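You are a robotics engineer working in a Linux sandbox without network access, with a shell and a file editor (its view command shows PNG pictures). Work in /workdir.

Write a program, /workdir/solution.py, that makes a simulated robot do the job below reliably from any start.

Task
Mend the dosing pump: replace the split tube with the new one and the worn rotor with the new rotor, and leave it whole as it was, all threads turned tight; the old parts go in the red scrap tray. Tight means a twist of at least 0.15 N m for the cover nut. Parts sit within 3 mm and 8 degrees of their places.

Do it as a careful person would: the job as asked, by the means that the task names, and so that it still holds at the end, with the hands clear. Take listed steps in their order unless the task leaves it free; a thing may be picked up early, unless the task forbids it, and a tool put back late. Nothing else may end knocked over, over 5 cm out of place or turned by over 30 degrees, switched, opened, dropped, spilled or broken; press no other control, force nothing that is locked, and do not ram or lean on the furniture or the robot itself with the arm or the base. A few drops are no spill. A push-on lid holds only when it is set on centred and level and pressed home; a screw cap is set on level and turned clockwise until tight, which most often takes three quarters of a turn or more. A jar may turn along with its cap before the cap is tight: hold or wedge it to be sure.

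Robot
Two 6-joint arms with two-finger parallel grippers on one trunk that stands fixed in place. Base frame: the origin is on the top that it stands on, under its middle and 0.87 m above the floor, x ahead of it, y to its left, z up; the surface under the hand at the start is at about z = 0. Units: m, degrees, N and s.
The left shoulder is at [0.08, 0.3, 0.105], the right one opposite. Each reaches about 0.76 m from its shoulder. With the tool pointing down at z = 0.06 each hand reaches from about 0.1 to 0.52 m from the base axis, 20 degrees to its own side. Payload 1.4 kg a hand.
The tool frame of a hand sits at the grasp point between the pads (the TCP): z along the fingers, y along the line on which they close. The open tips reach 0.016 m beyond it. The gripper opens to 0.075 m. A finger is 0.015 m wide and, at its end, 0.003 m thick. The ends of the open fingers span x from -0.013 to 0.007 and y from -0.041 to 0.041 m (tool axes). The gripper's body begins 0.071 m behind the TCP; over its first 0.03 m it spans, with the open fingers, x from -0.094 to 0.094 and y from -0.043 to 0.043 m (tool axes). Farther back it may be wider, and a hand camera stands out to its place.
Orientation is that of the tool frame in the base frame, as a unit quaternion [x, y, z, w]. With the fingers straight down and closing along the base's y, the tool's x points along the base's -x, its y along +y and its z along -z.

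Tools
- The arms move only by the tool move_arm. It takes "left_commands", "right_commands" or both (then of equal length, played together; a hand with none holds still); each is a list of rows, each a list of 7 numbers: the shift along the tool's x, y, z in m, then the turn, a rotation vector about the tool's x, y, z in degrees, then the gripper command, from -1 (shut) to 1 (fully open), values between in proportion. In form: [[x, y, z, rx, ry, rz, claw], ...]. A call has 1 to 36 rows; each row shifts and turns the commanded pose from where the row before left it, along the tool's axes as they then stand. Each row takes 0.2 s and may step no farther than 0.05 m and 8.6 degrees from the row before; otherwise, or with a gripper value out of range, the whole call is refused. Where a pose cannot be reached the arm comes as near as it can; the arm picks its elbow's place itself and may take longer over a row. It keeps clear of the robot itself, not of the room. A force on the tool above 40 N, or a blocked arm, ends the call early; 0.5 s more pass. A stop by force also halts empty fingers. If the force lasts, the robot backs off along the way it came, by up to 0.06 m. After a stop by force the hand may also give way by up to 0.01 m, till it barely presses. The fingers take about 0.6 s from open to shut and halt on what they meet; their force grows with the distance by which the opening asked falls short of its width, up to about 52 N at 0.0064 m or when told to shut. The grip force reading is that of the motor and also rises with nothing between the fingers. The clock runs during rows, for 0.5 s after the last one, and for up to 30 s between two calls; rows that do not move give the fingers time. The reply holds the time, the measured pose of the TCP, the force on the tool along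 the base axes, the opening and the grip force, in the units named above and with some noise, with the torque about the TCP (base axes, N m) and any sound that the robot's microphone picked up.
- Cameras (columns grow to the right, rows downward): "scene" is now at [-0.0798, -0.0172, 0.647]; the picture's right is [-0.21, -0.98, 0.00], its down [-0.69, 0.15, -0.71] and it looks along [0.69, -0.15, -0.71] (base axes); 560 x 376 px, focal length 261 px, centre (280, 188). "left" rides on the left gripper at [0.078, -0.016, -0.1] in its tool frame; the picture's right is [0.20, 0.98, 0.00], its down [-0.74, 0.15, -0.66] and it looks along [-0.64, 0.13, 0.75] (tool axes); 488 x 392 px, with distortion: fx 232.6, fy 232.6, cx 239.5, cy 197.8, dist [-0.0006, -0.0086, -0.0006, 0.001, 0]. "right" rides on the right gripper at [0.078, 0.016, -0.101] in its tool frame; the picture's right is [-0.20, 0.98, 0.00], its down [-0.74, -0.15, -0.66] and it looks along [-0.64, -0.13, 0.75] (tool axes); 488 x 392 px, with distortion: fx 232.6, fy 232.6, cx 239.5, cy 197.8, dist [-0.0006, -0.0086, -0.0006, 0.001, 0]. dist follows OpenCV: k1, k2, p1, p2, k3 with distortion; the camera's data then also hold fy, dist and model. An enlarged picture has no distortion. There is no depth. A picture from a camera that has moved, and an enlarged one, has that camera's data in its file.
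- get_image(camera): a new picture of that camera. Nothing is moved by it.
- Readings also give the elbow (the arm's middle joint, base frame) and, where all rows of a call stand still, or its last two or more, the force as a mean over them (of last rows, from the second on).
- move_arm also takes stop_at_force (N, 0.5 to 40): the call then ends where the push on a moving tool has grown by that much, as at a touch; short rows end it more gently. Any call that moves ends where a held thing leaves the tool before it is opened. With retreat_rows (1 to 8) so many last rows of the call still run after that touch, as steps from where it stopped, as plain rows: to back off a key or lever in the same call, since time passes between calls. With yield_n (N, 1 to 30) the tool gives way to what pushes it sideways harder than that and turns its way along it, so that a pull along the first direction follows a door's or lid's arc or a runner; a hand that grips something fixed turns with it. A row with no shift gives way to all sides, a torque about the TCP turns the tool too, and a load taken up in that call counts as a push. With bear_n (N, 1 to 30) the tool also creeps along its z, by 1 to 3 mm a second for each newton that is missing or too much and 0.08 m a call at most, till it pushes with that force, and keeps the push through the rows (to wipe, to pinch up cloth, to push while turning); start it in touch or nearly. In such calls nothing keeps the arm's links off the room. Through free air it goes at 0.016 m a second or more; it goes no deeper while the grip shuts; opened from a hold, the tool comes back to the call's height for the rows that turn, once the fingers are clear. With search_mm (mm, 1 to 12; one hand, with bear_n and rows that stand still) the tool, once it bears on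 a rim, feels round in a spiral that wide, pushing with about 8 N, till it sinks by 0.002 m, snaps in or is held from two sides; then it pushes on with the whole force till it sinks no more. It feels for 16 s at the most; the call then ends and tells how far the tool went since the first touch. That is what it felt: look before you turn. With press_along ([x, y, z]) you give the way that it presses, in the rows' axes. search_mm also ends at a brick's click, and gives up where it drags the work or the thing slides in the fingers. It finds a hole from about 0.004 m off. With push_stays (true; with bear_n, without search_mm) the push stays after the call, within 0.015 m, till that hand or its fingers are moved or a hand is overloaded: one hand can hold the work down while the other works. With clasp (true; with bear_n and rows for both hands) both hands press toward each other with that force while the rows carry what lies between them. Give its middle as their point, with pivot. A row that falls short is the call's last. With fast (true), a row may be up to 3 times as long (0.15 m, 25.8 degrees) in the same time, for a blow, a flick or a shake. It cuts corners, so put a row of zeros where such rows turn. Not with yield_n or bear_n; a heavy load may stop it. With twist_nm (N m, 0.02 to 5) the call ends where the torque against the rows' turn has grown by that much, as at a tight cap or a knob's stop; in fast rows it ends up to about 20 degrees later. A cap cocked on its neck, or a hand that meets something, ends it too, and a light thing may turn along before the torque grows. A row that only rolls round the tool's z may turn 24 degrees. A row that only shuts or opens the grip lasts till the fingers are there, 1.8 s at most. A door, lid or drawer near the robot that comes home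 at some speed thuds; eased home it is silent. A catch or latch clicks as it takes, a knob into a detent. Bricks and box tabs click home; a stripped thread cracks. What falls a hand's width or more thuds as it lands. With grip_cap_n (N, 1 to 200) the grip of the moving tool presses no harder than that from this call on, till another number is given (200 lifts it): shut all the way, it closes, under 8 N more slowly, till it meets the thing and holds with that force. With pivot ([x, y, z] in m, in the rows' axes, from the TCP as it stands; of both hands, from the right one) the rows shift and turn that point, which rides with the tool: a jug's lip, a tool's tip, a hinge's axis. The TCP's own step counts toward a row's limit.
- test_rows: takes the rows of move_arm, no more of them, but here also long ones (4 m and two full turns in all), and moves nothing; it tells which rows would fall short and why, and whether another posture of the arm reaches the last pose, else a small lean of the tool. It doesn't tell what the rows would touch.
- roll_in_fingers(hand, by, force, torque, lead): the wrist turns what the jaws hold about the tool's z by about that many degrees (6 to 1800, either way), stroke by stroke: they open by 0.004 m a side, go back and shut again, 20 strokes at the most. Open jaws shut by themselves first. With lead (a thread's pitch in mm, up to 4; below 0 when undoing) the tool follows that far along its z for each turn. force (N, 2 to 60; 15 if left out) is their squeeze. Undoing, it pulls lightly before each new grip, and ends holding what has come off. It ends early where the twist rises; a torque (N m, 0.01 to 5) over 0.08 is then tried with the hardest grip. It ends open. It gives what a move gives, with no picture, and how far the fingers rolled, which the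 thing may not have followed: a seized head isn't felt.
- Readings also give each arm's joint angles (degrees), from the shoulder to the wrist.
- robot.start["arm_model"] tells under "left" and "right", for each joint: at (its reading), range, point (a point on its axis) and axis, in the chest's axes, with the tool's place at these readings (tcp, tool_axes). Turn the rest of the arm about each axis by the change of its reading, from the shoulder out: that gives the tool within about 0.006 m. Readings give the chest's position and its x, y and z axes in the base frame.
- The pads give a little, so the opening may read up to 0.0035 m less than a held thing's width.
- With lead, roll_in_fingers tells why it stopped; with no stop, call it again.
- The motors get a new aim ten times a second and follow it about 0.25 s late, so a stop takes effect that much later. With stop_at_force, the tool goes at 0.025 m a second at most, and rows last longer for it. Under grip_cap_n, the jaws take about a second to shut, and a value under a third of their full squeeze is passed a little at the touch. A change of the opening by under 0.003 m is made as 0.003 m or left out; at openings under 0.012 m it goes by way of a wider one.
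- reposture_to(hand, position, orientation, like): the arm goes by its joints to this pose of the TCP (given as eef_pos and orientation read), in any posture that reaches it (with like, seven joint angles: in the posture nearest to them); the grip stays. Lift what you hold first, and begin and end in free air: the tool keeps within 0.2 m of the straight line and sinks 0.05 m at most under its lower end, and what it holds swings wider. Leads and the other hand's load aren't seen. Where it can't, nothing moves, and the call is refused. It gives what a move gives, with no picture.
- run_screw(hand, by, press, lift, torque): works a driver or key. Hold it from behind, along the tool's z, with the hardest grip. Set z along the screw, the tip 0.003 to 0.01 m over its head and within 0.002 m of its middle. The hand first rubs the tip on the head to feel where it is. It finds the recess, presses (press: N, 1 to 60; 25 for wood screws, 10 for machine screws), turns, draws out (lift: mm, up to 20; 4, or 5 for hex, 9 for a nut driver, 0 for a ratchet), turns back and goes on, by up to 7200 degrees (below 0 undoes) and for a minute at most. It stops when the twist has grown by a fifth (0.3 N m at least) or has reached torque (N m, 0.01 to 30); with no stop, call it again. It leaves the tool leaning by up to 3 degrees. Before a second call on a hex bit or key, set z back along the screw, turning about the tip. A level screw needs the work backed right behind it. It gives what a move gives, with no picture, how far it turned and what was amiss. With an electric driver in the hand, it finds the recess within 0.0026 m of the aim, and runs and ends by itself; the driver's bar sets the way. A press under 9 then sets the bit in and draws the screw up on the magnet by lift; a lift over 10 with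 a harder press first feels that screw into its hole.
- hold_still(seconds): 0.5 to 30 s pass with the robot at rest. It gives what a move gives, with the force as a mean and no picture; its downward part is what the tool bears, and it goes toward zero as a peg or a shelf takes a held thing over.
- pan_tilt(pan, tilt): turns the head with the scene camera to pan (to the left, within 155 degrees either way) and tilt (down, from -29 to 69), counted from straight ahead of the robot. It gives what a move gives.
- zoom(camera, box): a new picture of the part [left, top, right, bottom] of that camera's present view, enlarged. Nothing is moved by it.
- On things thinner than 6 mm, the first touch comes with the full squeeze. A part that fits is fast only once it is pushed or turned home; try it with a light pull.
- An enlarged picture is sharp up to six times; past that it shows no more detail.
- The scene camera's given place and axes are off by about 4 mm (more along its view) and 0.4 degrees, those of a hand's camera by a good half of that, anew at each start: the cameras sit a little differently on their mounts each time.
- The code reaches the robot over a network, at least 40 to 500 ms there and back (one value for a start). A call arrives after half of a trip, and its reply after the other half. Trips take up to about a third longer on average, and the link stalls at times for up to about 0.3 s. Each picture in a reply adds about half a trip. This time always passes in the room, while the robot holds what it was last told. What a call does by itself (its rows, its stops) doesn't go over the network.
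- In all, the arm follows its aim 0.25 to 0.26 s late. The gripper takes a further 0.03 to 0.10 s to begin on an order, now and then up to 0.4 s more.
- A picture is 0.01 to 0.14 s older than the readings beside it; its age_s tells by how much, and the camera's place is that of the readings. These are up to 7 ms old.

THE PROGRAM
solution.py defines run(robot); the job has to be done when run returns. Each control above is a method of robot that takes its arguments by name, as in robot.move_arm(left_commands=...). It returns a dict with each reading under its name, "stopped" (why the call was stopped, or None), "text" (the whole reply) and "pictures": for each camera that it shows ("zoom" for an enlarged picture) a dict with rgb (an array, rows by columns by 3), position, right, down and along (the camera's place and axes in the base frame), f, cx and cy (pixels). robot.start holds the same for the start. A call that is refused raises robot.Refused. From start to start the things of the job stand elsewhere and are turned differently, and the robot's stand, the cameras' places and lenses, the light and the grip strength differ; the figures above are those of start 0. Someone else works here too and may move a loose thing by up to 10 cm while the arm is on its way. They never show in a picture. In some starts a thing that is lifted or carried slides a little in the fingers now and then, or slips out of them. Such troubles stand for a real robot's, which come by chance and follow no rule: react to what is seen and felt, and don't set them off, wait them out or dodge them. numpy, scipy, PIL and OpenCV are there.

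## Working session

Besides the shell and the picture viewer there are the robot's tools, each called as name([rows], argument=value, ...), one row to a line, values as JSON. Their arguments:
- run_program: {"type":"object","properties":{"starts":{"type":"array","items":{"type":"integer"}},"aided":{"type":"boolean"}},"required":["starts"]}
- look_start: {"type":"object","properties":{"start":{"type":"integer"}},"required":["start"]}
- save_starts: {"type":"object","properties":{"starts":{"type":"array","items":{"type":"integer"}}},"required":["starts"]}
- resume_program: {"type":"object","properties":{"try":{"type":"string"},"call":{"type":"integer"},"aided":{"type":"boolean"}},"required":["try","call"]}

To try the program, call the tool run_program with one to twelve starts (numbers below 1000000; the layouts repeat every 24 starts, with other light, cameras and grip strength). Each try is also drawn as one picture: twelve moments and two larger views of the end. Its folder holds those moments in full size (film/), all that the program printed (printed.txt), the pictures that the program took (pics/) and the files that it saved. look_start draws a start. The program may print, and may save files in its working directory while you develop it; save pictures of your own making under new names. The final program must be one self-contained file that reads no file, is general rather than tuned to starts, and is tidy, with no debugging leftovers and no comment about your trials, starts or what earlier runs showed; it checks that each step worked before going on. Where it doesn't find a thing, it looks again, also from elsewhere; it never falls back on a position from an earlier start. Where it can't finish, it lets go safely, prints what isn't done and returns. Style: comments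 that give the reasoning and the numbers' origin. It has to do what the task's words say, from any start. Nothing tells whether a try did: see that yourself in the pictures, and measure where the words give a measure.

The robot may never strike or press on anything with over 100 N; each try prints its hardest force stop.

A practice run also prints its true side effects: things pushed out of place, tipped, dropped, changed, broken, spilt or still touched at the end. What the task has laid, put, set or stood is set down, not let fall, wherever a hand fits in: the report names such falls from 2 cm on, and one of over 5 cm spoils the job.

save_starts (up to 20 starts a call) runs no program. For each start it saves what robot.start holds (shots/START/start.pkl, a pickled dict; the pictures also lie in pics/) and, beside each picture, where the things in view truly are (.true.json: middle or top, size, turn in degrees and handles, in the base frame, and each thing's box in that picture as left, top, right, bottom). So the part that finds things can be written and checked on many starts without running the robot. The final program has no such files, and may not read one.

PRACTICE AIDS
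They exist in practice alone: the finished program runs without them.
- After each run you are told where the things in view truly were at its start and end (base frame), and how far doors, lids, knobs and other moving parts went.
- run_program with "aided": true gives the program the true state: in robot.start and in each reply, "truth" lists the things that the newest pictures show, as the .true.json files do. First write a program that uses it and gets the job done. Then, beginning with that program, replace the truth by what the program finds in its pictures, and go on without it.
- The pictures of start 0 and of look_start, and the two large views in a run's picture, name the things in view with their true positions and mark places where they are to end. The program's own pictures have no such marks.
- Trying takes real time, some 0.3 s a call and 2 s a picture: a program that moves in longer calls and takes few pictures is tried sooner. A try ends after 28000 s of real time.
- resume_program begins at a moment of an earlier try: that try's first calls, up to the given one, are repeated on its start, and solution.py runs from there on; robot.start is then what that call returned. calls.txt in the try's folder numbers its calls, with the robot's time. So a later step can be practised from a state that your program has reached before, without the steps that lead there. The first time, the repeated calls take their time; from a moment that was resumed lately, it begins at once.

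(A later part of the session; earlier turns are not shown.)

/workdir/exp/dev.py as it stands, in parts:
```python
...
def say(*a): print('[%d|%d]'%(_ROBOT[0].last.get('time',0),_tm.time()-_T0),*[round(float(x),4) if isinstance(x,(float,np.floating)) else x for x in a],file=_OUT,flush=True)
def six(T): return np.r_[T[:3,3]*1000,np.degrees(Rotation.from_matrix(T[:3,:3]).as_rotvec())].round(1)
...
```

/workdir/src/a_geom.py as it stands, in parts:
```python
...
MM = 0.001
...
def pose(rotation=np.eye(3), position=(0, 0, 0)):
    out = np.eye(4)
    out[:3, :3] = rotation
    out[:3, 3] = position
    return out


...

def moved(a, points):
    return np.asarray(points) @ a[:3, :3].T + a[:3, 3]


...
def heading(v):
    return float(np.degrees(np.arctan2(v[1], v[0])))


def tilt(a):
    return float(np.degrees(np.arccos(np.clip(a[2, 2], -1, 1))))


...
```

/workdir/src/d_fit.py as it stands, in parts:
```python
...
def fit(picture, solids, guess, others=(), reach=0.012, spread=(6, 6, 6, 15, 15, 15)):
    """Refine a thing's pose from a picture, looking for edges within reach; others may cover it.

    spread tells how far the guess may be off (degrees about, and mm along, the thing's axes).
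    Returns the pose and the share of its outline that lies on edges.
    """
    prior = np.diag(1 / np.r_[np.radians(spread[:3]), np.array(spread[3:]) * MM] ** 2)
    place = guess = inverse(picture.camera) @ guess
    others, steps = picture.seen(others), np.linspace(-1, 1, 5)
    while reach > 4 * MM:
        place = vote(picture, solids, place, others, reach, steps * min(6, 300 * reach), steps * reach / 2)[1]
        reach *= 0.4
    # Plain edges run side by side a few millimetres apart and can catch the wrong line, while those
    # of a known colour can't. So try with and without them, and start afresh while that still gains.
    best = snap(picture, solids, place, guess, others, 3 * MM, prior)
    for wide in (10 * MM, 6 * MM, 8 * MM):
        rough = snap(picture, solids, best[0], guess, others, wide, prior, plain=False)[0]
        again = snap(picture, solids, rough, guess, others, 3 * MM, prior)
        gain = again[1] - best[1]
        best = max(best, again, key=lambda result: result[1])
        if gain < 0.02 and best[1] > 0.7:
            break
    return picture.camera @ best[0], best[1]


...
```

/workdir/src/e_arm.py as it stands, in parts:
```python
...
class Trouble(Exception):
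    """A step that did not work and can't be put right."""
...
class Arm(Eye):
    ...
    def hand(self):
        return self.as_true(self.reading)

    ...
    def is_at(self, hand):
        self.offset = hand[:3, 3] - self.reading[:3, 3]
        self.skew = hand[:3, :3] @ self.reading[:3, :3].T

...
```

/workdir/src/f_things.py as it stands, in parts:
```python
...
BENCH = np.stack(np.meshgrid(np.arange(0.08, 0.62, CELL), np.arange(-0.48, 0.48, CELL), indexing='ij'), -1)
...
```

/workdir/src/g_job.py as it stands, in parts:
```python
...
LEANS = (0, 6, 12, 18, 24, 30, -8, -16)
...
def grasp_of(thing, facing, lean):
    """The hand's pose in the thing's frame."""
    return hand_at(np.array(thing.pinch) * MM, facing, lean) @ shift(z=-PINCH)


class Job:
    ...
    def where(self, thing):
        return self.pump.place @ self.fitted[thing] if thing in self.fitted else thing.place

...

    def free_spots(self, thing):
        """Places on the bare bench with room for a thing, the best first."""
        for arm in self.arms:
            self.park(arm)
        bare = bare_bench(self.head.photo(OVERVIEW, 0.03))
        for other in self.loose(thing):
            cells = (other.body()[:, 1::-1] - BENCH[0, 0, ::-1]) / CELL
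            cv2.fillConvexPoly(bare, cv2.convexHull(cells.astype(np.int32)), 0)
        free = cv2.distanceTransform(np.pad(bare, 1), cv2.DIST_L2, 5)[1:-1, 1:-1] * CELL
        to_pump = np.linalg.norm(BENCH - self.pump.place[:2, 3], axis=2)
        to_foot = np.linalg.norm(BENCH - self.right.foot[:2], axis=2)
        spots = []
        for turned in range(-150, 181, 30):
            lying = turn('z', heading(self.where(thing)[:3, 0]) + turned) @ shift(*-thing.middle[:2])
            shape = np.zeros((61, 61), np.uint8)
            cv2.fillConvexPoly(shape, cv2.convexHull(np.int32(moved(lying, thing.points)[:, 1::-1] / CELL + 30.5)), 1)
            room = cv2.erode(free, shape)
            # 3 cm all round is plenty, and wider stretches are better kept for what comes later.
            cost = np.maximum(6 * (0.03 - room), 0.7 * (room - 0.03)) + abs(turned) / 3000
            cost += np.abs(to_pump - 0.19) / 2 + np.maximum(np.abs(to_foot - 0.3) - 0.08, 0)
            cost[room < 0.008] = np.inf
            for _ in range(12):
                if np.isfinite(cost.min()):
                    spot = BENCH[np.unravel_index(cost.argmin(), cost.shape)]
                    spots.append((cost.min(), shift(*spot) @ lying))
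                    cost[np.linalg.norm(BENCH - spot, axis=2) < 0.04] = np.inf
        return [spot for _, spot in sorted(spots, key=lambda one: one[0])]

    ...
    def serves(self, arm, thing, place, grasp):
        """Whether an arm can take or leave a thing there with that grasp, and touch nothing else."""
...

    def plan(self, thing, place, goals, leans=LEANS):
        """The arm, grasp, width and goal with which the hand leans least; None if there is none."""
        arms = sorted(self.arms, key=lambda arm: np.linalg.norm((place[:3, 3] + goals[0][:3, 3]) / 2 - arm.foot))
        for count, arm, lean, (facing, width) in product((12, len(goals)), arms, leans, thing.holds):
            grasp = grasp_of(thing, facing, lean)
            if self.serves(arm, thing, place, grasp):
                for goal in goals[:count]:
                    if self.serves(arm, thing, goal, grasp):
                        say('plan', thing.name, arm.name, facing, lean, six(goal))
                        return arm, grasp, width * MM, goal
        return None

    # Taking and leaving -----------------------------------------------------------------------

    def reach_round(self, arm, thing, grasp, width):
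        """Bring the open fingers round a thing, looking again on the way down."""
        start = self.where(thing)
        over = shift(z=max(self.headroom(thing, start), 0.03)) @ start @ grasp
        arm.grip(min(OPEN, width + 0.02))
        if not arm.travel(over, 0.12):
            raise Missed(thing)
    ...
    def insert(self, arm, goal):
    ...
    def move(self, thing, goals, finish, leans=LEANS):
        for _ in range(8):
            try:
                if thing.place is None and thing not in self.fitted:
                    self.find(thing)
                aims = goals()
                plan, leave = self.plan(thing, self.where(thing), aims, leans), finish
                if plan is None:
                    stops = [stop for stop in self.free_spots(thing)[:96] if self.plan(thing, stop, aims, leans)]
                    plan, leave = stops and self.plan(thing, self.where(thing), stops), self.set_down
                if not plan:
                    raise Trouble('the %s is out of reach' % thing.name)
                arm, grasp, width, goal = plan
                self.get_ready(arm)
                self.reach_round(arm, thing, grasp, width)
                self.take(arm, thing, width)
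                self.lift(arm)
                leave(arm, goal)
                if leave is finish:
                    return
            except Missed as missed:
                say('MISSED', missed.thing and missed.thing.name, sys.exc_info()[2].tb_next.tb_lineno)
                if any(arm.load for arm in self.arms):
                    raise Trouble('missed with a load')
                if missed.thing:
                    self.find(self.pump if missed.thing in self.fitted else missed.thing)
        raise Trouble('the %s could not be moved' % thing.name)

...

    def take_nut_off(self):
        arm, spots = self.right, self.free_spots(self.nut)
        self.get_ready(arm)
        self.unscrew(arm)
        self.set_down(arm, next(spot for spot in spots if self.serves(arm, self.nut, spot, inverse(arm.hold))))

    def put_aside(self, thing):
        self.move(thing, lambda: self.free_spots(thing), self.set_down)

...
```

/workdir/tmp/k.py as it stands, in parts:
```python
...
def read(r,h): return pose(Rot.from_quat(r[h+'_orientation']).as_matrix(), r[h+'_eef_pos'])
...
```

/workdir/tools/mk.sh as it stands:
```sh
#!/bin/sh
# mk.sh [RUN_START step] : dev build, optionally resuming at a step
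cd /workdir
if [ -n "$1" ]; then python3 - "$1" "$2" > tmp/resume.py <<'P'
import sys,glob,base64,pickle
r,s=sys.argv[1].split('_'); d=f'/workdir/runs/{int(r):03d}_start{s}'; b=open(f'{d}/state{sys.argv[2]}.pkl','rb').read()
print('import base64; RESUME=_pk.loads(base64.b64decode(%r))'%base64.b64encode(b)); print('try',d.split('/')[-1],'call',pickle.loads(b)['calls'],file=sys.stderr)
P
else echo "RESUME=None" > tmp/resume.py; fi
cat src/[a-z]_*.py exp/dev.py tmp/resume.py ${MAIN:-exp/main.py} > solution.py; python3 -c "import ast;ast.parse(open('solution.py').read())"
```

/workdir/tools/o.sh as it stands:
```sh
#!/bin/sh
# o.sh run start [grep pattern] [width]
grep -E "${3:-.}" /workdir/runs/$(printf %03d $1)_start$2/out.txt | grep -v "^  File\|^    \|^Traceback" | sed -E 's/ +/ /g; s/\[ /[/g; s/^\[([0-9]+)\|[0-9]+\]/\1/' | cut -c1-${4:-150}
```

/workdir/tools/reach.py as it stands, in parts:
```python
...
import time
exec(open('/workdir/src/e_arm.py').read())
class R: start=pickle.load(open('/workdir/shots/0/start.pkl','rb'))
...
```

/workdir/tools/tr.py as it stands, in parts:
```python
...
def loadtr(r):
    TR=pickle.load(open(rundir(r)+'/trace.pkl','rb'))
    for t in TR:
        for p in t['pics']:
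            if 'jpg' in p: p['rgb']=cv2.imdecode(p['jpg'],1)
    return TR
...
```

View /workdir/tmp/m.png

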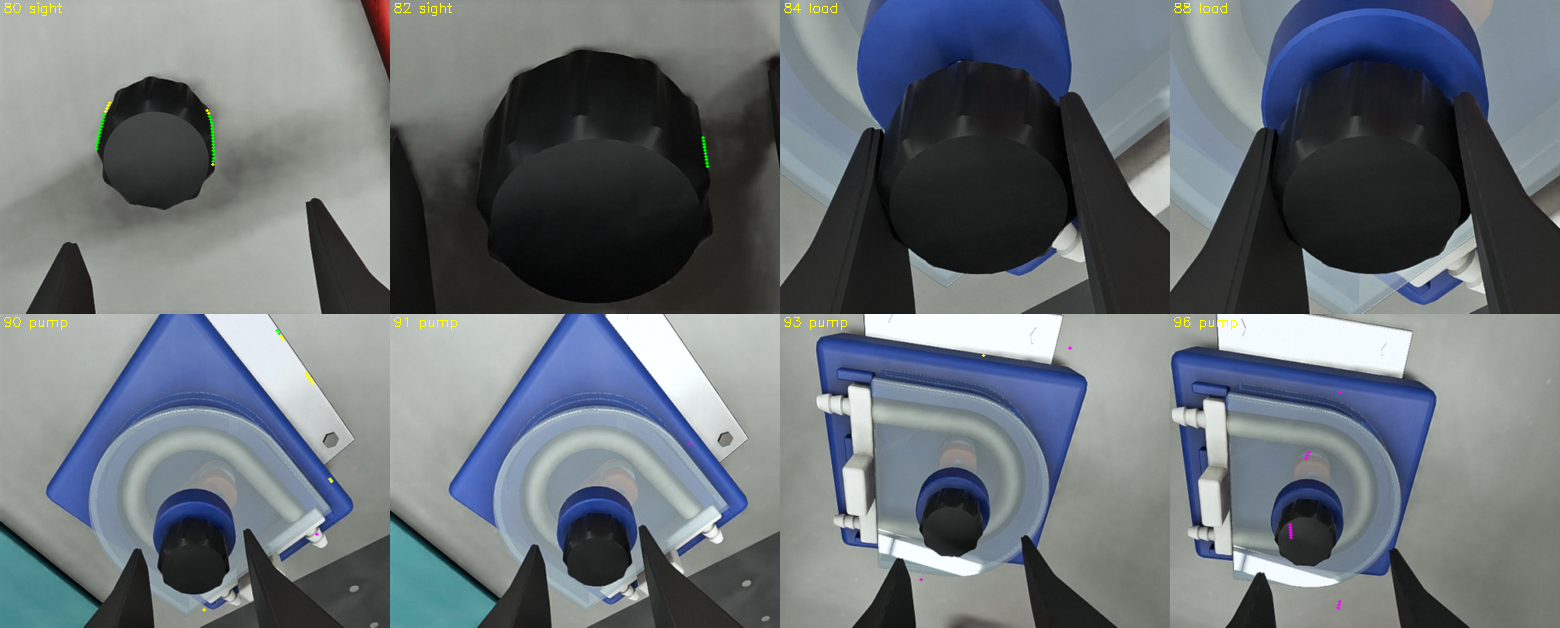

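```bash
cd /workdir && python3 - <<'E'
import sys; sys.path.insert(0,'tools')
from tr import *
TR=loadtr('13_8')
print([ '%.0e'%np.abs(TR[k]['things'][0][1][:3,:3]@TR[k]['things'][0][1][:3,:3].T-np.eye(3)).max() for k in (5,20,30,60,70,79,84,91)])
s=open('src/a_geom.py').read()
s=s.replace("def moved(",'''def rigid(a):
    """The same pose without the rounding errors that would grow from one look to the next."""
    return pose(Rotation.from_matrix(a[:3, :3]).as_matrix(), a[:3, 3])


def moved(''')
open('src/a_geom.py','w').write(s)
s=open('src/d_fit.py').read()
s=s.replace("return picture.camera @ best[0], best[1]","return rigid(picture.camera @ best[0]), best[1]")
open('src/d_fit.py','w').write(s)
s=open('src/e_arm.py').read()
s=s.replace("self.skew = hand[:3, :3] @ self.reading[:3, :3].T","self.skew = rigid(hand)[:3, :3] @ self.reading[:3, :3].T")
open('src/e_arm.py','w').write(s)
s=open('src/g_job.py').read()
a=s.index("    def plan(self"); b=s.index("    # Taking and leaving")
s=s[:a]+'''    def grasps(self, thing, place, leans=LEANS):
        """Each arm, grasp and width that serve at a place: the nearer arm first, then the least lean."""
        arms = sorted(self.arms, key=lambda arm: np.linalg.norm(place[:3, 3] - arm.foot))
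        ways = [(arm, grasp_of(thing, facing, lean), width * MM)
                for arm, lean, (facing, width) in product(arms, leans, thing.holds)]
        return [way for way in ways if self.serves(way[0], thing, place, way[1])]

    def plan(self, thing, ways, goals):
        """The first of these ways that serves at a goal too, and that goal; None if there is none."""
        for first in range(0, len(goals), 12):
            for way, goal in product(ways, goals[first:first + 12]):
                if self.serves(way[0], thing, goal, way[1]):
                    return *way, goal
        return None

'''+s[b:]
s=s.replace('''                plan, leave = self.plan(thing, self.where(thing), aims, leans), finish
                if plan is None:
                    stops = [stop for stop in self.free_spots(thing)[:96] if self.plan(thing, stop, aims, leans)]
                    plan, leave = stops and self.plan(thing, self.where(thing), stops), self.set_down
                if not plan:
                    raise Trouble('the %s is out of reach' % thing.name)
                arm, grasp, width, goal = plan
''','''                ways = self.grasps(thing, self.where(thing), leans)
                plan, leave = self.plan(thing, ways, aims), finish
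                if plan is None:
                    # The wrist can't turn that far or the arm can't reach: set it down between and take it anew.
                    onward = self.grasps(thing, aims[0], leans)
                    stops = [stop for stop in self.free_spots(thing, moved(self.where(thing), thing.middle))
                             if self.plan(thing, onward, [stop])]
                    plan, leave = self.plan(thing, ways, stops), self.set_down
                if plan is None:
                    raise Trouble('the %s is out of reach' % thing.name)
                arm, grasp, width, goal = plan
                say('plan', thing.name, arm.name, round(heading(grasp[:3, 1]) - 90), round(180 - tilt(grasp)), six(goal), leave is finish)
''')
s=s.replace("def free_spots(self, thing):","def free_spots(self, thing, near):")
s=s.replace('''        to_pump = np.linalg.norm(BENCH - self.pump.place[:2, 3], axis=2)
        to_foot = np.linalg.norm(BENCH - self.right.foot[:2], axis=2)
''','''        way = np.linalg.norm(BENCH - near[:2], axis=2)
''')
s=s.replace('''+ abs(turned) / 3000
            cost += np.abs(to_pump - 0.19) / 2 + np.maximum(np.abs(to_foot - 0.3) - 0.08, 0)
''','''+ abs(turned) / 3000 + way / 3
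''')
s=s.replace("self.free_spots(self.nut)","self.free_spots(self.nut, self.aside())").replace("lambda: self.free_spots(thing)","lambda: self.free_spots(thing, self.aside())")
s=s.replace("    def take_nut_off(self):",'''    def aside(self):
        """The handiest place for what comes off the pump: 18 cm from it toward the right arm's side."""
        return self.pump.place[:3, 3] + (0, -0.18, 0)

    def take_nut_off(self):''')
open('src/g_job.py','w').write(s)
E
tools/o.sh 13 8 | sed -n '/STEP 1/,/STEP 5/p' | grep -v "pull" | cut -c1-130 | head -70; tools/mk.sh 13_8 5
```

```text
['1e-14', '2e-09', '2e-06', '8e-09', '1e-05', '4e-04', '7e-03', '3e-01']
6 === STEP 1 take the nut off after call 12
16 #4 calibrate 0.94 [0.2 0.3 -0.1]
16 #5 pump 0.82 [12. -5.1 1.3 -1.8 -1. 1.7]
16 stroke 0 28
19 #6 pump 0.8 [-0. -1.6 0.7 -0.8 0.1 0.1]
22 #7 pump 0.79 [-0.5 -0.4 0.5 0. 0.2 -0. ]
26 #8 pump 0.79 [-0.1 -0.9 -0.4 0.1 -0.1 0. ]
33 #9 pump 0.85 [-2. -1.9 -1.7 0.1 -0.1 -0.2]
59 #10 pump 0.84 [-0.8 -0.3 0.1 0.1 -0. 0. ]
84 #11 pump 0.83 [-0.9 -1.1 0.2 0.1 0. -0.1]
109 #12 pump 0.84 [0.7 -0.3 -0.2 0.1 -0.3 -0.9]
129 #13 load cover nut 0.59 [0.9 1. 0.3 -0.3 0.2 -0. ]
133 down 0.0 -0.0001 [-0.5 0. 2.4]
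134 down 0.006 0.0057 [-1.6 0.9 8.5]
138 #14 sight cover nut 0.55 [-0.7 -1.8 -1.1 -0.1 0.1 1.5]
138 set cover nut [-1.1 -1.1 -1.2 0.2 0.2 1.4] ([0.265, -0.235, 0.009], 101.0, 0)
138 === STEP 2 take the cover off after call 74
145 plan pump cover right 110 6 [458.2 -131.1 0. -0. -0. -108.8]
150 #15 pump 0.86 [2.7 2.6 0. -0.3 0.1 0.1]
154 #16 pump 0.8 [-0.4 -0.6 0.5 -0.2 0.1 -0.1]
156 #17 pump 0.78 [0. -0.1 0.1 -0. 0. 0.1]
161 lifted pump cover -0.0031 0.0363 ([0.286, -0.046, 0.129], -80.0, 0)
164 #18 load pump cover 0.89 [0.1 -0.2 0.2 0.3 0. -0.2]
168 down 0.0 0.001 [1.4 0.5 -0.9]
169 down 0.006 0.0053 [0.6 0.2 0.8]
173 #19 sight pump cover 0.89 [-1.7 0.4 -2.3 -0.7 0.3 0.1]
173 set pump cover [-1.7 -0.1 -2.5 -0.6 0.6 0.1] ([0.459, -0.137, 0.023], -110.0, 0)
173 === STEP 3 scrap the worn rotor after call 99
173 plan worn rotor right 180 6 [492.2 -292.6 7.5 -0.1 0.1 88.5]
179 #20 pump 0.85 [-2. 2. 0.9 0.6 0.4 0.1]
183 #21 pump 0.79 [0.4 0.5 -0.6 0. -0.2 -0.1]
187 #22 pump 0.78 [-0.3 -0.6 0.1 -0.1 0. 0. ]
194 lifted worn rotor -0.0009 0.0193 ([0.281, -0.046, 0.12], -80.0, 0)
201 #23 load worn rotor 0.86 [0.3 -0.1 -0. -0.2 0. 0.1]
201 #24 sight scrap tray 1.0 [5.4 -0.2 -3.9 0.9 -0.9 1.2]
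206 down 0.0 0.0001 [-2.5 0.1 -1.2]
207 down 0.006 0.0052 [1. -0.5 3.3]
210 #25 sight worn rotor 0.88 [0.3 3.1 0.1 0.5 0.1 0.4]
210 set worn rotor [-1.2 3. -0.6 0.3 0.3 0.4] ([0.49, -0.297, 0.016], 89.0, 0)
210 === STEP 4 scrap the split tube after call 129
210 plan split tube right 180 0 [417.5 -302.8 3.6 1.4 -1.1 179.6]
219 #26 pump 0.81 [1.4 1.7 1.6 -0.3 -0.4 0.1]
223 #27 pump 0.79 [1.2 -0.1 0.6 -0. 0. -0.2]
227 #28 pump 0.77 [-1.4 -1.2 -0.4 -0. 0. 0.2]
233 lifted split tube -0.0019 0.0099 ([0.267, -0.047, 0.124], -80.0, 0)
238 #29 load split tube 0.93 [0.4 -0. -0.1 0. 0. -0.1]
238 #30 sight scrap tray 0.97 [-4.1 2.2 -5.3 -0.5 -0.2 -0. ]
241 down 0.0 0.0029 [1.1 0.8 4. ]
242 down 0.006 0.0085 [2.7 0.4 7.2]
246 #31 sight split tube 0.81 [0.5 -0.9 -0.3 -0.6 -0.2 -0.1]
246 set split tube [1.3 -1.6 2.8 -0.5 -0.1 -0.3] ([0.415, -0.296, 0.021], 178.0, 0)
246 === STEP 5 fit the new tube after call 158try 013_start8 call 158
```

```bash
cd /workdir && ls && wc -l src/* exp/* && cat tools/mk.sh && cat src/a_geom.py src/b_solids.py
```

```text
exp
old
pics
runs
shots
solution.py
src
start0
tmp
tools
   64 src/a_geom.py
   71 src/b_solids.py
   72 src/c_models.py
  230 src/d_fit.py
  191 src/e_arm.py
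   95 src/f_things.py
  496 src/g_job.py
   40 exp/base.py
   40 exp/dev.py
   27 exp/e1.py
   14 exp/e2.py
   11 exp/e3.py
   11 exp/e4.py
   25 exp/e5.py
   16 exp/e6.py
   74 exp/e7.py
   11 exp/e8.py
   28 exp/kin.py
   11 exp/lk.py
   25 exp/main.py
   36 exp/mv.py
 1588 total
#!/bin/sh
# mk.sh [RUN_START step] : dev build, optionally resuming at a step
cd /workdir
if [ -n "$1" ]; then python3 - "$1" "$2" > tmp/resume.py <<'P'
import sys,glob,base64,pickle
r,s=sys.argv[1].split('_'); d=f'/workdir/runs/{int(r):03d}_start{s}'; b=open(f'{d}/state{sys.argv[2]}.pkl','rb').read()
print('import base64; RESUME=_pk.loads(base64.b64decode(%r))'%base64.b64encode(b)); print('try',d.split('/')[-1],'call',pickle.loads(b)['calls'],file=sys.stderr)
P
else echo "RESUME=None" > tmp/resume.py; fi
cat src/[a-z]_*.py exp/dev.py tmp/resume.py ${MAIN:-exp/main.py} > solution.py; python3 -c "import ast;ast.parse(open('solution.py').read())"
from itertools import dropwhile, product, takewhile

import cv2
import numpy as np
from scipy.ndimage import gaussian_filter1d
from scipy.spatial import ConvexHull
from scipy.spatial.transform import Rotation

MM = 0.001
UP = np.array([0.0, 0.0, 1.0])


# ----------------------------------------------------------------------------------------------
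# Poses are 4 x 4 matrices, lengths are metres, angles are degrees.
# ----------------------------------------------------------------------------------------------

def pose(rotation=np.eye(3), position=(0, 0, 0)):
    out = np.eye(4)
    out[:3, :3] = rotation
    out[:3, 3] = position
    return out


def shift(x=0.0, y=0.0, z=0.0):
    return pose(position=(x, y, z))


def turn(axis, degrees):
    return pose(Rotation.from_euler(axis, degrees, degrees=True).as_matrix())


def inverse(a):
    return pose(a[:3, :3].T, -a[:3, :3].T @ a[:3, 3])


def rigid(a):
    """The same pose without the rounding errors that would grow from one look to the next."""
    return pose(Rotation.from_matrix(a[:3, :3]).as_matrix(), a[:3, 3])


def moved(a, points):
    return np.asarray(points) @ a[:3, :3].T + a[:3, 3]


def unit(v):
    return v / np.maximum(np.linalg.norm(v, axis=-1, keepdims=True), 1e-12)


def wrap(degrees, period=360.0):
    return (degrees + period / 2) % period - period / 2


def heading(v):
    return float(np.degrees(np.arctan2(v[1], v[0])))


def tilt(a):
    return float(np.degrees(np.arccos(np.clip(a[2, 2], -1, 1))))


def apart(a, b):
    """Distance and angle between two poses."""
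    angle = Rotation.from_matrix(a[:3, :3].T @ b[:3, :3]).magnitude()
    return float(np.linalg.norm(a[:3, 3] - b[:3, 3])), float(np.degrees(angle))


# ----------------------------------------------------------------------------------------------
# Shapes. A thing is a list of convex solids, each of one paint, given in millimetres.
# ----------------------------------------------------------------------------------------------

class Solid:
    def __init__(self, paint, points):
        self.paint = paint
        self.points = np.asarray(points, float) * MM
        planes = ConvexHull(self.points).equations
        self.planes = planes[np.unique(planes.round(6), axis=0, return_index=True)[1]]
        self.centre = self.points.mean(0)
        self.radius = np.linalg.norm(self.points - self.centre, axis=1).max()

    def entry(self, eye, rays):
        """Which unit rays from the eye enter the solid, and how far along."""
        to = self.centre - eye
        near = np.flatnonzero(to @ to - (rays @ to) ** 2 < self.radius ** 2)
        slope = rays[near] @ self.planes[:, :3].T
        at = -(self.planes[:, :3] @ eye + self.planes[:, 3]) / np.where(slope == 0, 1e-12, slope)
        enter = np.where(slope < 0, at, -np.inf).max(1)
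        leave = np.where(slope >= 0, at, np.inf).min(1)
        hit = (enter < leave) & (enter > 0)
        return near[hit], enter[hit]

    def gap(self, points):
        """How far points lie outside the solid, at least; below zero inside it."""
        return (points @ self.planes[:, :3].T + self.planes[:, 3]).max(1)


def block(paint, x, y, z):
    return Solid(paint, list(product(x, y, z)))


def slab(paint, x, y, z, corner, bevel, arc=5):
    """A block with its upright edges rounded by corner and the rest by bevel."""
    points = []
    for quarter, (sx, sy) in enumerate(((1, 1), (0, 1), (0, 0), (1, 0))):
        middle = np.array([x[sx] - (2 * sx - 1) * corner, y[sy] - (2 * sy - 1) * corner])
        for a, b in product(np.radians(90 * quarter + np.linspace(0, 90, arc)), np.radians((0, 30, 60, 90))):
            px, py = middle + (corner - bevel * (1 - np.cos(b))) * np.array([np.cos(a), np.sin(a)])
            points += [(px, py, z[0] + bevel * (1 - np.sin(b))), (px, py, z[1] - bevel * (1 - np.sin(b)))]
    return Solid(paint, np.unique(np.round(points, 6), axis=0))


def disc(paint, x, y, radius, z, bevel=0.0):
    return slab(paint, (x - radius, x + radius), (y - radius, y + radius), z, radius, bevel, arc=9)


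def pipe(paint, path, radii):
    """Round pieces along a level path, with one radius for each of its points."""
    path = np.asarray(path, float)
    across = unit(np.cross(np.gradient(path, axis=0), UP))
    a = np.radians(np.arange(0, 360, 20))[:, None]
    rings = [p + r * (np.cos(a) * side + np.sin(a) * UP) for p, side, r in zip(path, across, radii)]
    return [Solid(paint, np.vstack(pair)) for pair in zip(rings, rings[1:])]


def horseshoe(radius, end, step):
    """A half circle on the side of +y with two straight legs down to y = end."""
    bend = [(radius * np.cos(a), radius * np.sin(a)) for a in np.radians(np.arange(0, 181, step))]
    return [(radius, end), *bend, (-radius, end)]


def placed(solids, at):
    return [Solid(s.paint, moved(at, s.points) / MM) for s in solids]


def corners(solids):
    return np.vstack([s.points for s in solids])
```

```bash
cd /workdir && cat src/c_models.py src/d_fit.py
```

```text
# ----------------------------------------------------------------------------------------------
# The pump and its parts, with sizes measured from close pictures. All of them have their origin
# at the bottom of the pump's axis; x runs along the tube's bar and y from the bar to the bend.
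# Paints named in PAINTS are told by their colour, 'hidden' only covers up what lies behind it,
# and any other paint shows as an edge of whatever colour.
# ----------------------------------------------------------------------------------------------

def housing():
    # The body's lower edge is lost in its own shadow, and a label breaks up its front.
    solids = [slab('blue', (-60, 60), (-76, 64), (8, 46), 6, 6), slab('hidden', (-60, 60), (-76, 64), (4, 14), 6, 0),
              block('hidden', (-41, 41), (-76.3, -75), (10, 36)), block('plate', (-82, 82), (-57.4, 49.2), (0, 4.5))]
    solids += [disc('bolt', x, y, 4.1, (8.2, 8.5)) for x, y in product((-71, 71), (-48, 38))]
    cuts = list(zip(horseshoe(40.6, -45, 10), horseshoe(46.7, -45, 10)))
    for near, far in zip(cuts, cuts[1:]):
        for paint, heights in (('blue', (45, 58.9)), ('crest', (58.9, 59))):
            solids.append(Solid(paint, [(x, y, z) for (x, y), z in product(near + far, heights)]))
    for x, y in (((45, 49), (-63, -46)), ((-49, -45), (-63, -46)), ((-18, 18), (-62, -58.2))):
        solids += [block('blue', x, y, (45, 53.6)), block('crest', x, y, (53.6, 53.7))]
    # The shaft mirrors the body; only its shoulder and the thread on top of it are bright.
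    shoulder = [(x * r, y * r, z) for x, y, (r, z) in product((-1, 1), (-1, 1), ((5.45, 65.5), (3.5, 68)))]
    return solids + [block('blue', (-5.45, 5.45), (-5.45, 5.45), (45, 65.5)), Solid('pale', shoulder),
                     disc('hidden', 0, 0, 3, (68, 89)), disc('pale', 0, 0, 3, (89, 101.5), 1)]


def cassette(hose):
    """The tube on its bar, with a tab to hold it by and two barbs."""
    path = [(x, y, 6) for x, y in [(33.5, -48), *horseshoe(33.5, -6, 15), (-33.5, -48)]]
    solids = [slab('pale', (-44, 44), (-57, -46), (0, 14), 1.5, 1.5),
              slab('pale', (-13, 13), (-57, -46), (10, 36), 2, 2), *pipe(hose, path, [6] * len(path))]
    for x, (ys, radii) in product((-33.5, 33.5), (((-74, -68), (3, 4.6)), ((-68, -62), (3.4, 4.6)),
                                                  ((-62, -54), (3.4, 3.4)))):
        solids += pipe('pale', [(x, y, 7) for y in ys], radii)
    return solids


def rotor(paint, rollers):
    """Two plates on a hub with a square hole, and a roller between them at either end."""
    solids = [slab(paint, (-25, 25), (-10, 10), (14, 24), 8, 0.9), slab(paint, (-25, 25), (-10, 10), (0, 3), 8, 0.9),
              block(paint, (-7.6, 7.6), (-10, 10), (1, 20)), block('hole', (-6, 6), (-6, 6), (23.9, 24.05))]
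    for x in (-17, 17):
        solids += [disc('pin', x, 0, 2.5, (23.7, 24.1)), disc(rollers, x, 0, 9, (3, 14))]
    return solids


def hood():
    """The clear cover with its blue knob; of the skirt only the two ends show as edges."""
    return [Solid('glass', [(x, y, z) for (x, y), z in product(horseshoe(51, -42, 6), (28, 31))]),
            block('glass', (48, 51), (-42, -32), (0, 29)), block('glass', (-51, -48), (-42, -32), (0, 29)),
            disc('blue', 0, 0, 19, (31, 45), 0.5), disc('hole', 0, 0, 3.6, (44.7, 45.05))]


def fingers(width, paint):
    """Both fingers in the tool frame, as two wedges each, and the gripper's body behind them."""
    solids = [block('hidden', (-30, 6), (-90, 90), (-80, -37))]
    for side in (1, -1):
        cuts = [[(x, side * (width / MM / 2 + y), z) for x in xs for y in (0, thick)]
                for xs, thick, z in (((-5.1, 6.7), 2.9, 14.8), ((-26.2, 6.5), 7.7, -12.1), ((-42, 6.8), 24.6, -53.7))]
        solids += [Solid(paint, cuts[0] + cuts[1]), Solid(paint, cuts[1] + cuts[2])]
    return solids


PUMP = housing()
NEW_TUBE, OLD_TUBE = cassette('pale'), cassette('orange')
NEW_ROTOR, OLD_ROTOR = rotor('orange', 'pale'), rotor('worn', 'black')
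COVER = hood()
NUT = [disc('black', 0, 0, 14.6, (0, 18), 2.5)]
TRAY = [Solid('red', corners([slab('', (-80, 80), (-108.5, 108.5), (28, 32), 13, 1.5),
                              slab('', (-77, 77), (-106.5, 106.5), (0, 4), 6, 1.5)]) / MM)]
DECK = shift(z=0.046)
NUT_SEAT = shift(z=0.091)


# ----------------------------------------------------------------------------------------------
# Fitting a thing's outline to a picture.
# ----------------------------------------------------------------------------------------------

# Each paint has a tone, made of the logarithms of red, green and blue, that is higher in it than in
# whatever it may lie on, and the two values between which a colour comes to count as that paint.
# Differences of logarithms are ratios, which hold in shade and under any exposure.
PAINTS = {'blue': (lambda r, g, b: b - g, 0.2, 0.45),
          'orange': (lambda r, g, b: g - b, 0.25, 0.45),
          'red': (lambda r, g, b: r - g, 0.6, 0.9),
          'pale': (lambda r, g, b: np.minimum(r, g), 3.9, 4.5),
          'black': (lambda r, g, b: -np.maximum(np.maximum(r, g), b), -4.7, -4.35)}


def ramp(value, zero, one):
    return np.clip((value - zero) / (one - zero), 0, 1)


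def shade(paint, rgb):
    """A paint's tone in these colours, and from 0 to 1 how much they look like it."""
    formula, zero, one = PAINTS[paint]
    tone = formula(*np.moveaxis(np.log(rgb + 8), -1, 0))
    return tone, ramp(tone, zero, one)


class Picture:
    """An undistorted picture with its camera's place (x right, y down, z along the view)."""

    def __init__(self, data):
        self.rgb = np.asarray(data['rgb'], np.float32)
        self.f = float(data['f'])
        self.centre = np.array([data['cx'], data['cy']], float)
        self.size = np.array(self.rgb.shape[1::-1])
        u, _, vt = np.linalg.svd(np.array([data['right'], data['down'], data['along']], float).T)
        self.camera = pose(u @ vt, data['position'])
        self.blind = []  # what rides with the camera and covers part of its view

    def pixels(self, seen):
        return self.f * seen[..., :2] / np.maximum(seen[..., 2:], 0.005) + self.centre

    def rays(self, pixels):
        flat = (np.asarray(pixels, float) - self.centre) / self.f
        return unit(np.concatenate([flat, np.ones_like(flat[..., :1])], -1))

    def colours(self, pixels):
        at = (pixels - 0.5).astype(np.float32)
        return cv2.remap(self.rgb, at[..., 0], at[..., 1], cv2.INTER_LINEAR, borderMode=cv2.BORDER_REPLICATE)

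    def seen(self, things):
        """(solids, pose) pairs of the base frame as the camera has them, with what rides on it."""
        return [(solids, inverse(self.camera) @ place) for solids, place in things] + self.blind


def first_hit(things, rays):
    """Paint and distance of what each ray meets first among (solids, pose in the camera) pairs."""
    paint = np.full(len(rays), '', dtype='U8')
    depth = np.full(len(rays), np.inf)
    for solids, place in things:
        eye, turned = inverse(place)[:3, 3], rays @ place[:3, :3]
        for solid in solids:
            which, far = solid.entry(eye, turned)
            nearer = far < depth[which]
            depth[which[nearer]], paint[which[nearer]] = far[nearer], solid.paint
    return paint, depth


def outline(picture, solids, place, others=(), spacing=4.0):
    """Points of a thing at which the picture must show a paint end: their normals and that paint."""
    points, normals, paints = [np.zeros((0, 3))], [np.zeros((0, 2))], []
    for solid in solids:
        seen = moved(place, solid.points)
        if solid.paint == 'hidden' or seen[:, 2].min() < 0.01:
            continue
        flat = picture.pixels(seen)
        ring = cv2.convexHull(flat.astype(np.float32), returnPoints=False)[:, 0]
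        ahead = np.roll(ring, -1)
        sides = flat[ahead] - flat[ring]
        length = np.linalg.norm(sides, axis=1)
        ends = np.cumsum(length)
        along = np.arange(spacing / 2, ends[-1], spacing)
        side = np.searchsorted(ends, along)
        share = (1 - (ends[side] - along) / length[side])[:, None]
        points.append(solid.points[ring[side]] * (1 - share) + solid.points[ahead[side]] * share)
        normals.append(unit(sides[side, ::-1] * (1, -1)))
        paints += [solid.paint] * len(side)
    points, normals, paints = np.vstack(points), np.vstack(normals), np.array(paints, dtype='U8')
    flat = picture.pixels(moved(place, points))
    keep = np.all((flat > 4) & (flat < picture.size - 4), axis=1)
    points, normals, paints, flat = points[keep], normals[keep], paints[keep], flat[keep]
    met, depth = first_hit([(solids, place), *others], picture.rays(np.vstack([flat - 1.5 * normals,
                                                                             flat + 1.5 * normals])))
    inside, beyond = met[:len(flat)], met[len(flat):]
    in_front = depth[len(flat):] > np.linalg.norm(moved(place, points), axis=1) - 2 * MM
    keep = (inside == paints) & (beyond != paints) & (beyond != 'hidden') & in_front
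    return points[keep], normals[keep], paints[keep]


def edge_scores(picture, flat, normals, paints, reach):
    """For each whole pixel along each normal: how well a step there fits the paint, and where it is."""
    gap = 3  # blur spreads a step over up to three pixels either way
    steps = np.arange(-reach - gap, reach + gap + 1)
    along = normals[:, None, ::-1] * (1, -1)
    line = flat[:, None] + steps[None, :, None] * normals[:, None]
    rgb = sum(picture.colours(line + k * along) for k in (-1, 0, 1)) / 3
    slope = np.linalg.norm(gaussian_filter1d(rgb, 0.9, axis=1, order=1, mode='nearest'), axis=2)
    fits = np.full((len(flat), 2 * reach + 1), 0.6, np.float32)  # an edge of no known colour counts less
    for paint in set(paints) & set(PAINTS):
        rows = paints == paint
        tone, like = shade(paint, rgb[rows])
        fits[rows] = like[:, :-2 * gap] * ramp(tone[:, :-2 * gap] - tone[:, 2 * gap:], 0.05, 0.3)
    before, here, after = slope[:, gap - 1:-gap - 1], slope[:, gap:-gap], slope[:, gap + 1:-gap + 1]
    peak = (here >= before) & (here > after)
    fine = 0.5 * (before - after) / np.minimum(before + after - 2 * here, -1e-6)
    return np.where(peak, fits * here / (here + 8), 0), np.clip(fine, -0.5, 0.5) + steps[gap:-gap]


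def match(picture, solids, place, others, reach, plain=True):
    """The outline's points, their normals, and the pixel and weight of the best step near each."""
    points, normals, paints = outline(picture, solids, place, others)
    if len(points) == 0:
        return points, normals, normals, np.zeros(0)
    flat = picture.pixels(moved(place, points))
    score, offset = edge_scores(picture, flat, normals, paints, reach)
    best = np.argmax(score * np.exp(-0.5 * (offset / reach) ** 2), axis=1)
    rows = np.arange(len(points))
    weight = ramp(score[rows, best], 0.06, 0.35) * (plain | np.isin(paints, list(PAINTS)))
    return points, normals, flat + offset[rows, best, None] * normals, weight


def residuals(picture, place, points, normals, found):
    """Pixels from each point to its edge, and how they change as the thing turns and shifts."""
    seen = moved(place, points)
    miss = np.sum((found - picture.pixels(seen)) * normals, axis=1)
    push = np.c_[normals, -np.sum(normals * seen[:, :2], axis=1) / seen[:, 2]] * picture.f / seen[:, 2:]
    push = push @ place[:3, :3]
    return miss, np.c_[np.cross(points, push), push]


def vote(picture, solids, place, others, reach, spins=(0,), nearer=(0,)):
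    """Slide the outline within reach to where most of it meets fitting edges: that share and pose."""
    points, normals, paints = outline(picture, solids, place, others, spacing=6.0)
    if len(points) < 10:
        return 0.0, place
    seen = moved(place, points)
    flat, middle = picture.pixels(seen), seen.mean(0)
    span = reach * picture.f / middle[2]
    wide = int(1.7 * span) + 1
    score = edge_scores(picture, flat, normals, paints, wide)[0]
    score = gaussian_filter1d(np.minimum(score, 0.5), max(1.0, span / 16), axis=1)
    slides = np.array(list(product(np.linspace(-span, span, 25), repeat=2)))
    across = slides @ normals.T + wide + 0.5
    best = (0.0, place)
    for spin, closer in product(spins, nearer):
        about = pose(Rotation.from_rotvec(np.radians(spin) * unit(middle)).as_matrix(), closer * unit(middle))
        start = np.sum((picture.pixels(moved(about, seen)) - flat) * normals, axis=1)
        votes = score[np.arange(len(flat)), np.clip((start + across).astype(int), 0, 2 * wide)].mean(1)
        if votes.max() > best[0]:
            best = (votes.max(), shift(*slides[votes.argmax()] * middle[2] / picture.f) @ about @ place)
    return best


def snap(picture, solids, place, guess, others, reach, prior, plain=True):
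    """Pull the outline onto the edges within a reach that shrinks to four pixels."""
    span, share, settled = reach * picture.f / np.linalg.norm(place[:3, 3]), 0.0, 0
    while settled < 2:
        span = max(4.0, span)
        points, normals, found, weight = match(picture, solids, place, others, int(span), plain)
        if weight.sum() < 8:
            return place, 0.0
        for _ in range(5):
            back = inverse(place) @ guess
            miss, slopes = residuals(picture, place, points, normals, found)
            scale = span / 4
            trust = slopes.T * (weight / (1 + (miss / scale) ** 2) ** 2 / (2 * scale) ** 2)
            pull = trust @ miss + prior @ np.r_[Rotation.from_matrix(back[:3, :3]).as_rotvec(), back[:3, 3]]
            step = np.linalg.solve(prior + trust @ slopes, pull)
            place = place @ pose(Rotation.from_rotvec(step[:3]).as_matrix(), step[3:])
        share = float(np.mean((np.abs(miss) < 1.5) * ramp(weight, 0, 0.5)))
        settled += span == 4
        span *= 0.65
    return place, share


def fit(picture, solids, guess, others=(), reach=0.012, spread=(6, 6, 6, 15, 15, 15)):
    """Refine a thing's pose from a picture, looking for edges within reach; others may cover it.

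    spread tells how far the guess may be off (degrees about, and mm along, the thing's axes).
    Returns the pose and the share of its outline that lies on edges.
    """
    prior = np.diag(1 / np.r_[np.radians(spread[:3]), np.array(spread[3:]) * MM] ** 2)
    place = guess = inverse(picture.camera) @ guess
    others, steps = picture.seen(others), np.linspace(-1, 1, 5)
    while reach > 4 * MM:
        place = vote(picture, solids, place, others, reach, steps * min(6, 300 * reach), steps * reach / 2)[1]
        reach *= 0.4
    # Plain edges run side by side a few millimetres apart and can catch the wrong line, while those
    # of a known colour can't. So try with and without them, and start afresh while that still gains.
    best = snap(picture, solids, place, guess, others, 3 * MM, prior)
    for wide in (10 * MM, 6 * MM, 8 * MM):
        rough = snap(picture, solids, best[0], guess, others, wide, prior, plain=False)[0]
        again = snap(picture, solids, rough, guess, others, 3 * MM, prior)
        gain = again[1] - best[1]
        best = max(best, again, key=lambda result: result[1])
        if gain < 0.02 and best[1] > 0.7:
            break
    return rigid(picture.camera @ best[0]), best[1]


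class Eye:
    """A camera that takes enlarged pictures of places in the base frame."""

    def __init__(self, robot, name):
        self.robot, self.name = robot, name
        self.wide = Picture(robot.start['pictures'][name])

    def camera(self):
        return self.wide.camera

    def photo(self, points, margin):
        seen = moved(inverse(self.camera()), points)
        flat = self.wide.pixels(seen)
        pad = self.wide.f * margin / np.median(np.linalg.norm(seen, axis=1))
        low = np.clip(flat.min(0) - pad, 0, self.wide.size - 40)
        high = np.clip(flat.max(0) + pad, low + 40, self.wide.size)
        reply = self.robot.zoom(camera=self.name, box=[int(v) for v in (*low, *high)])
        picture = Picture(reply['pictures']['zoom'])
        picture.camera = self.camera()
        return picture
```

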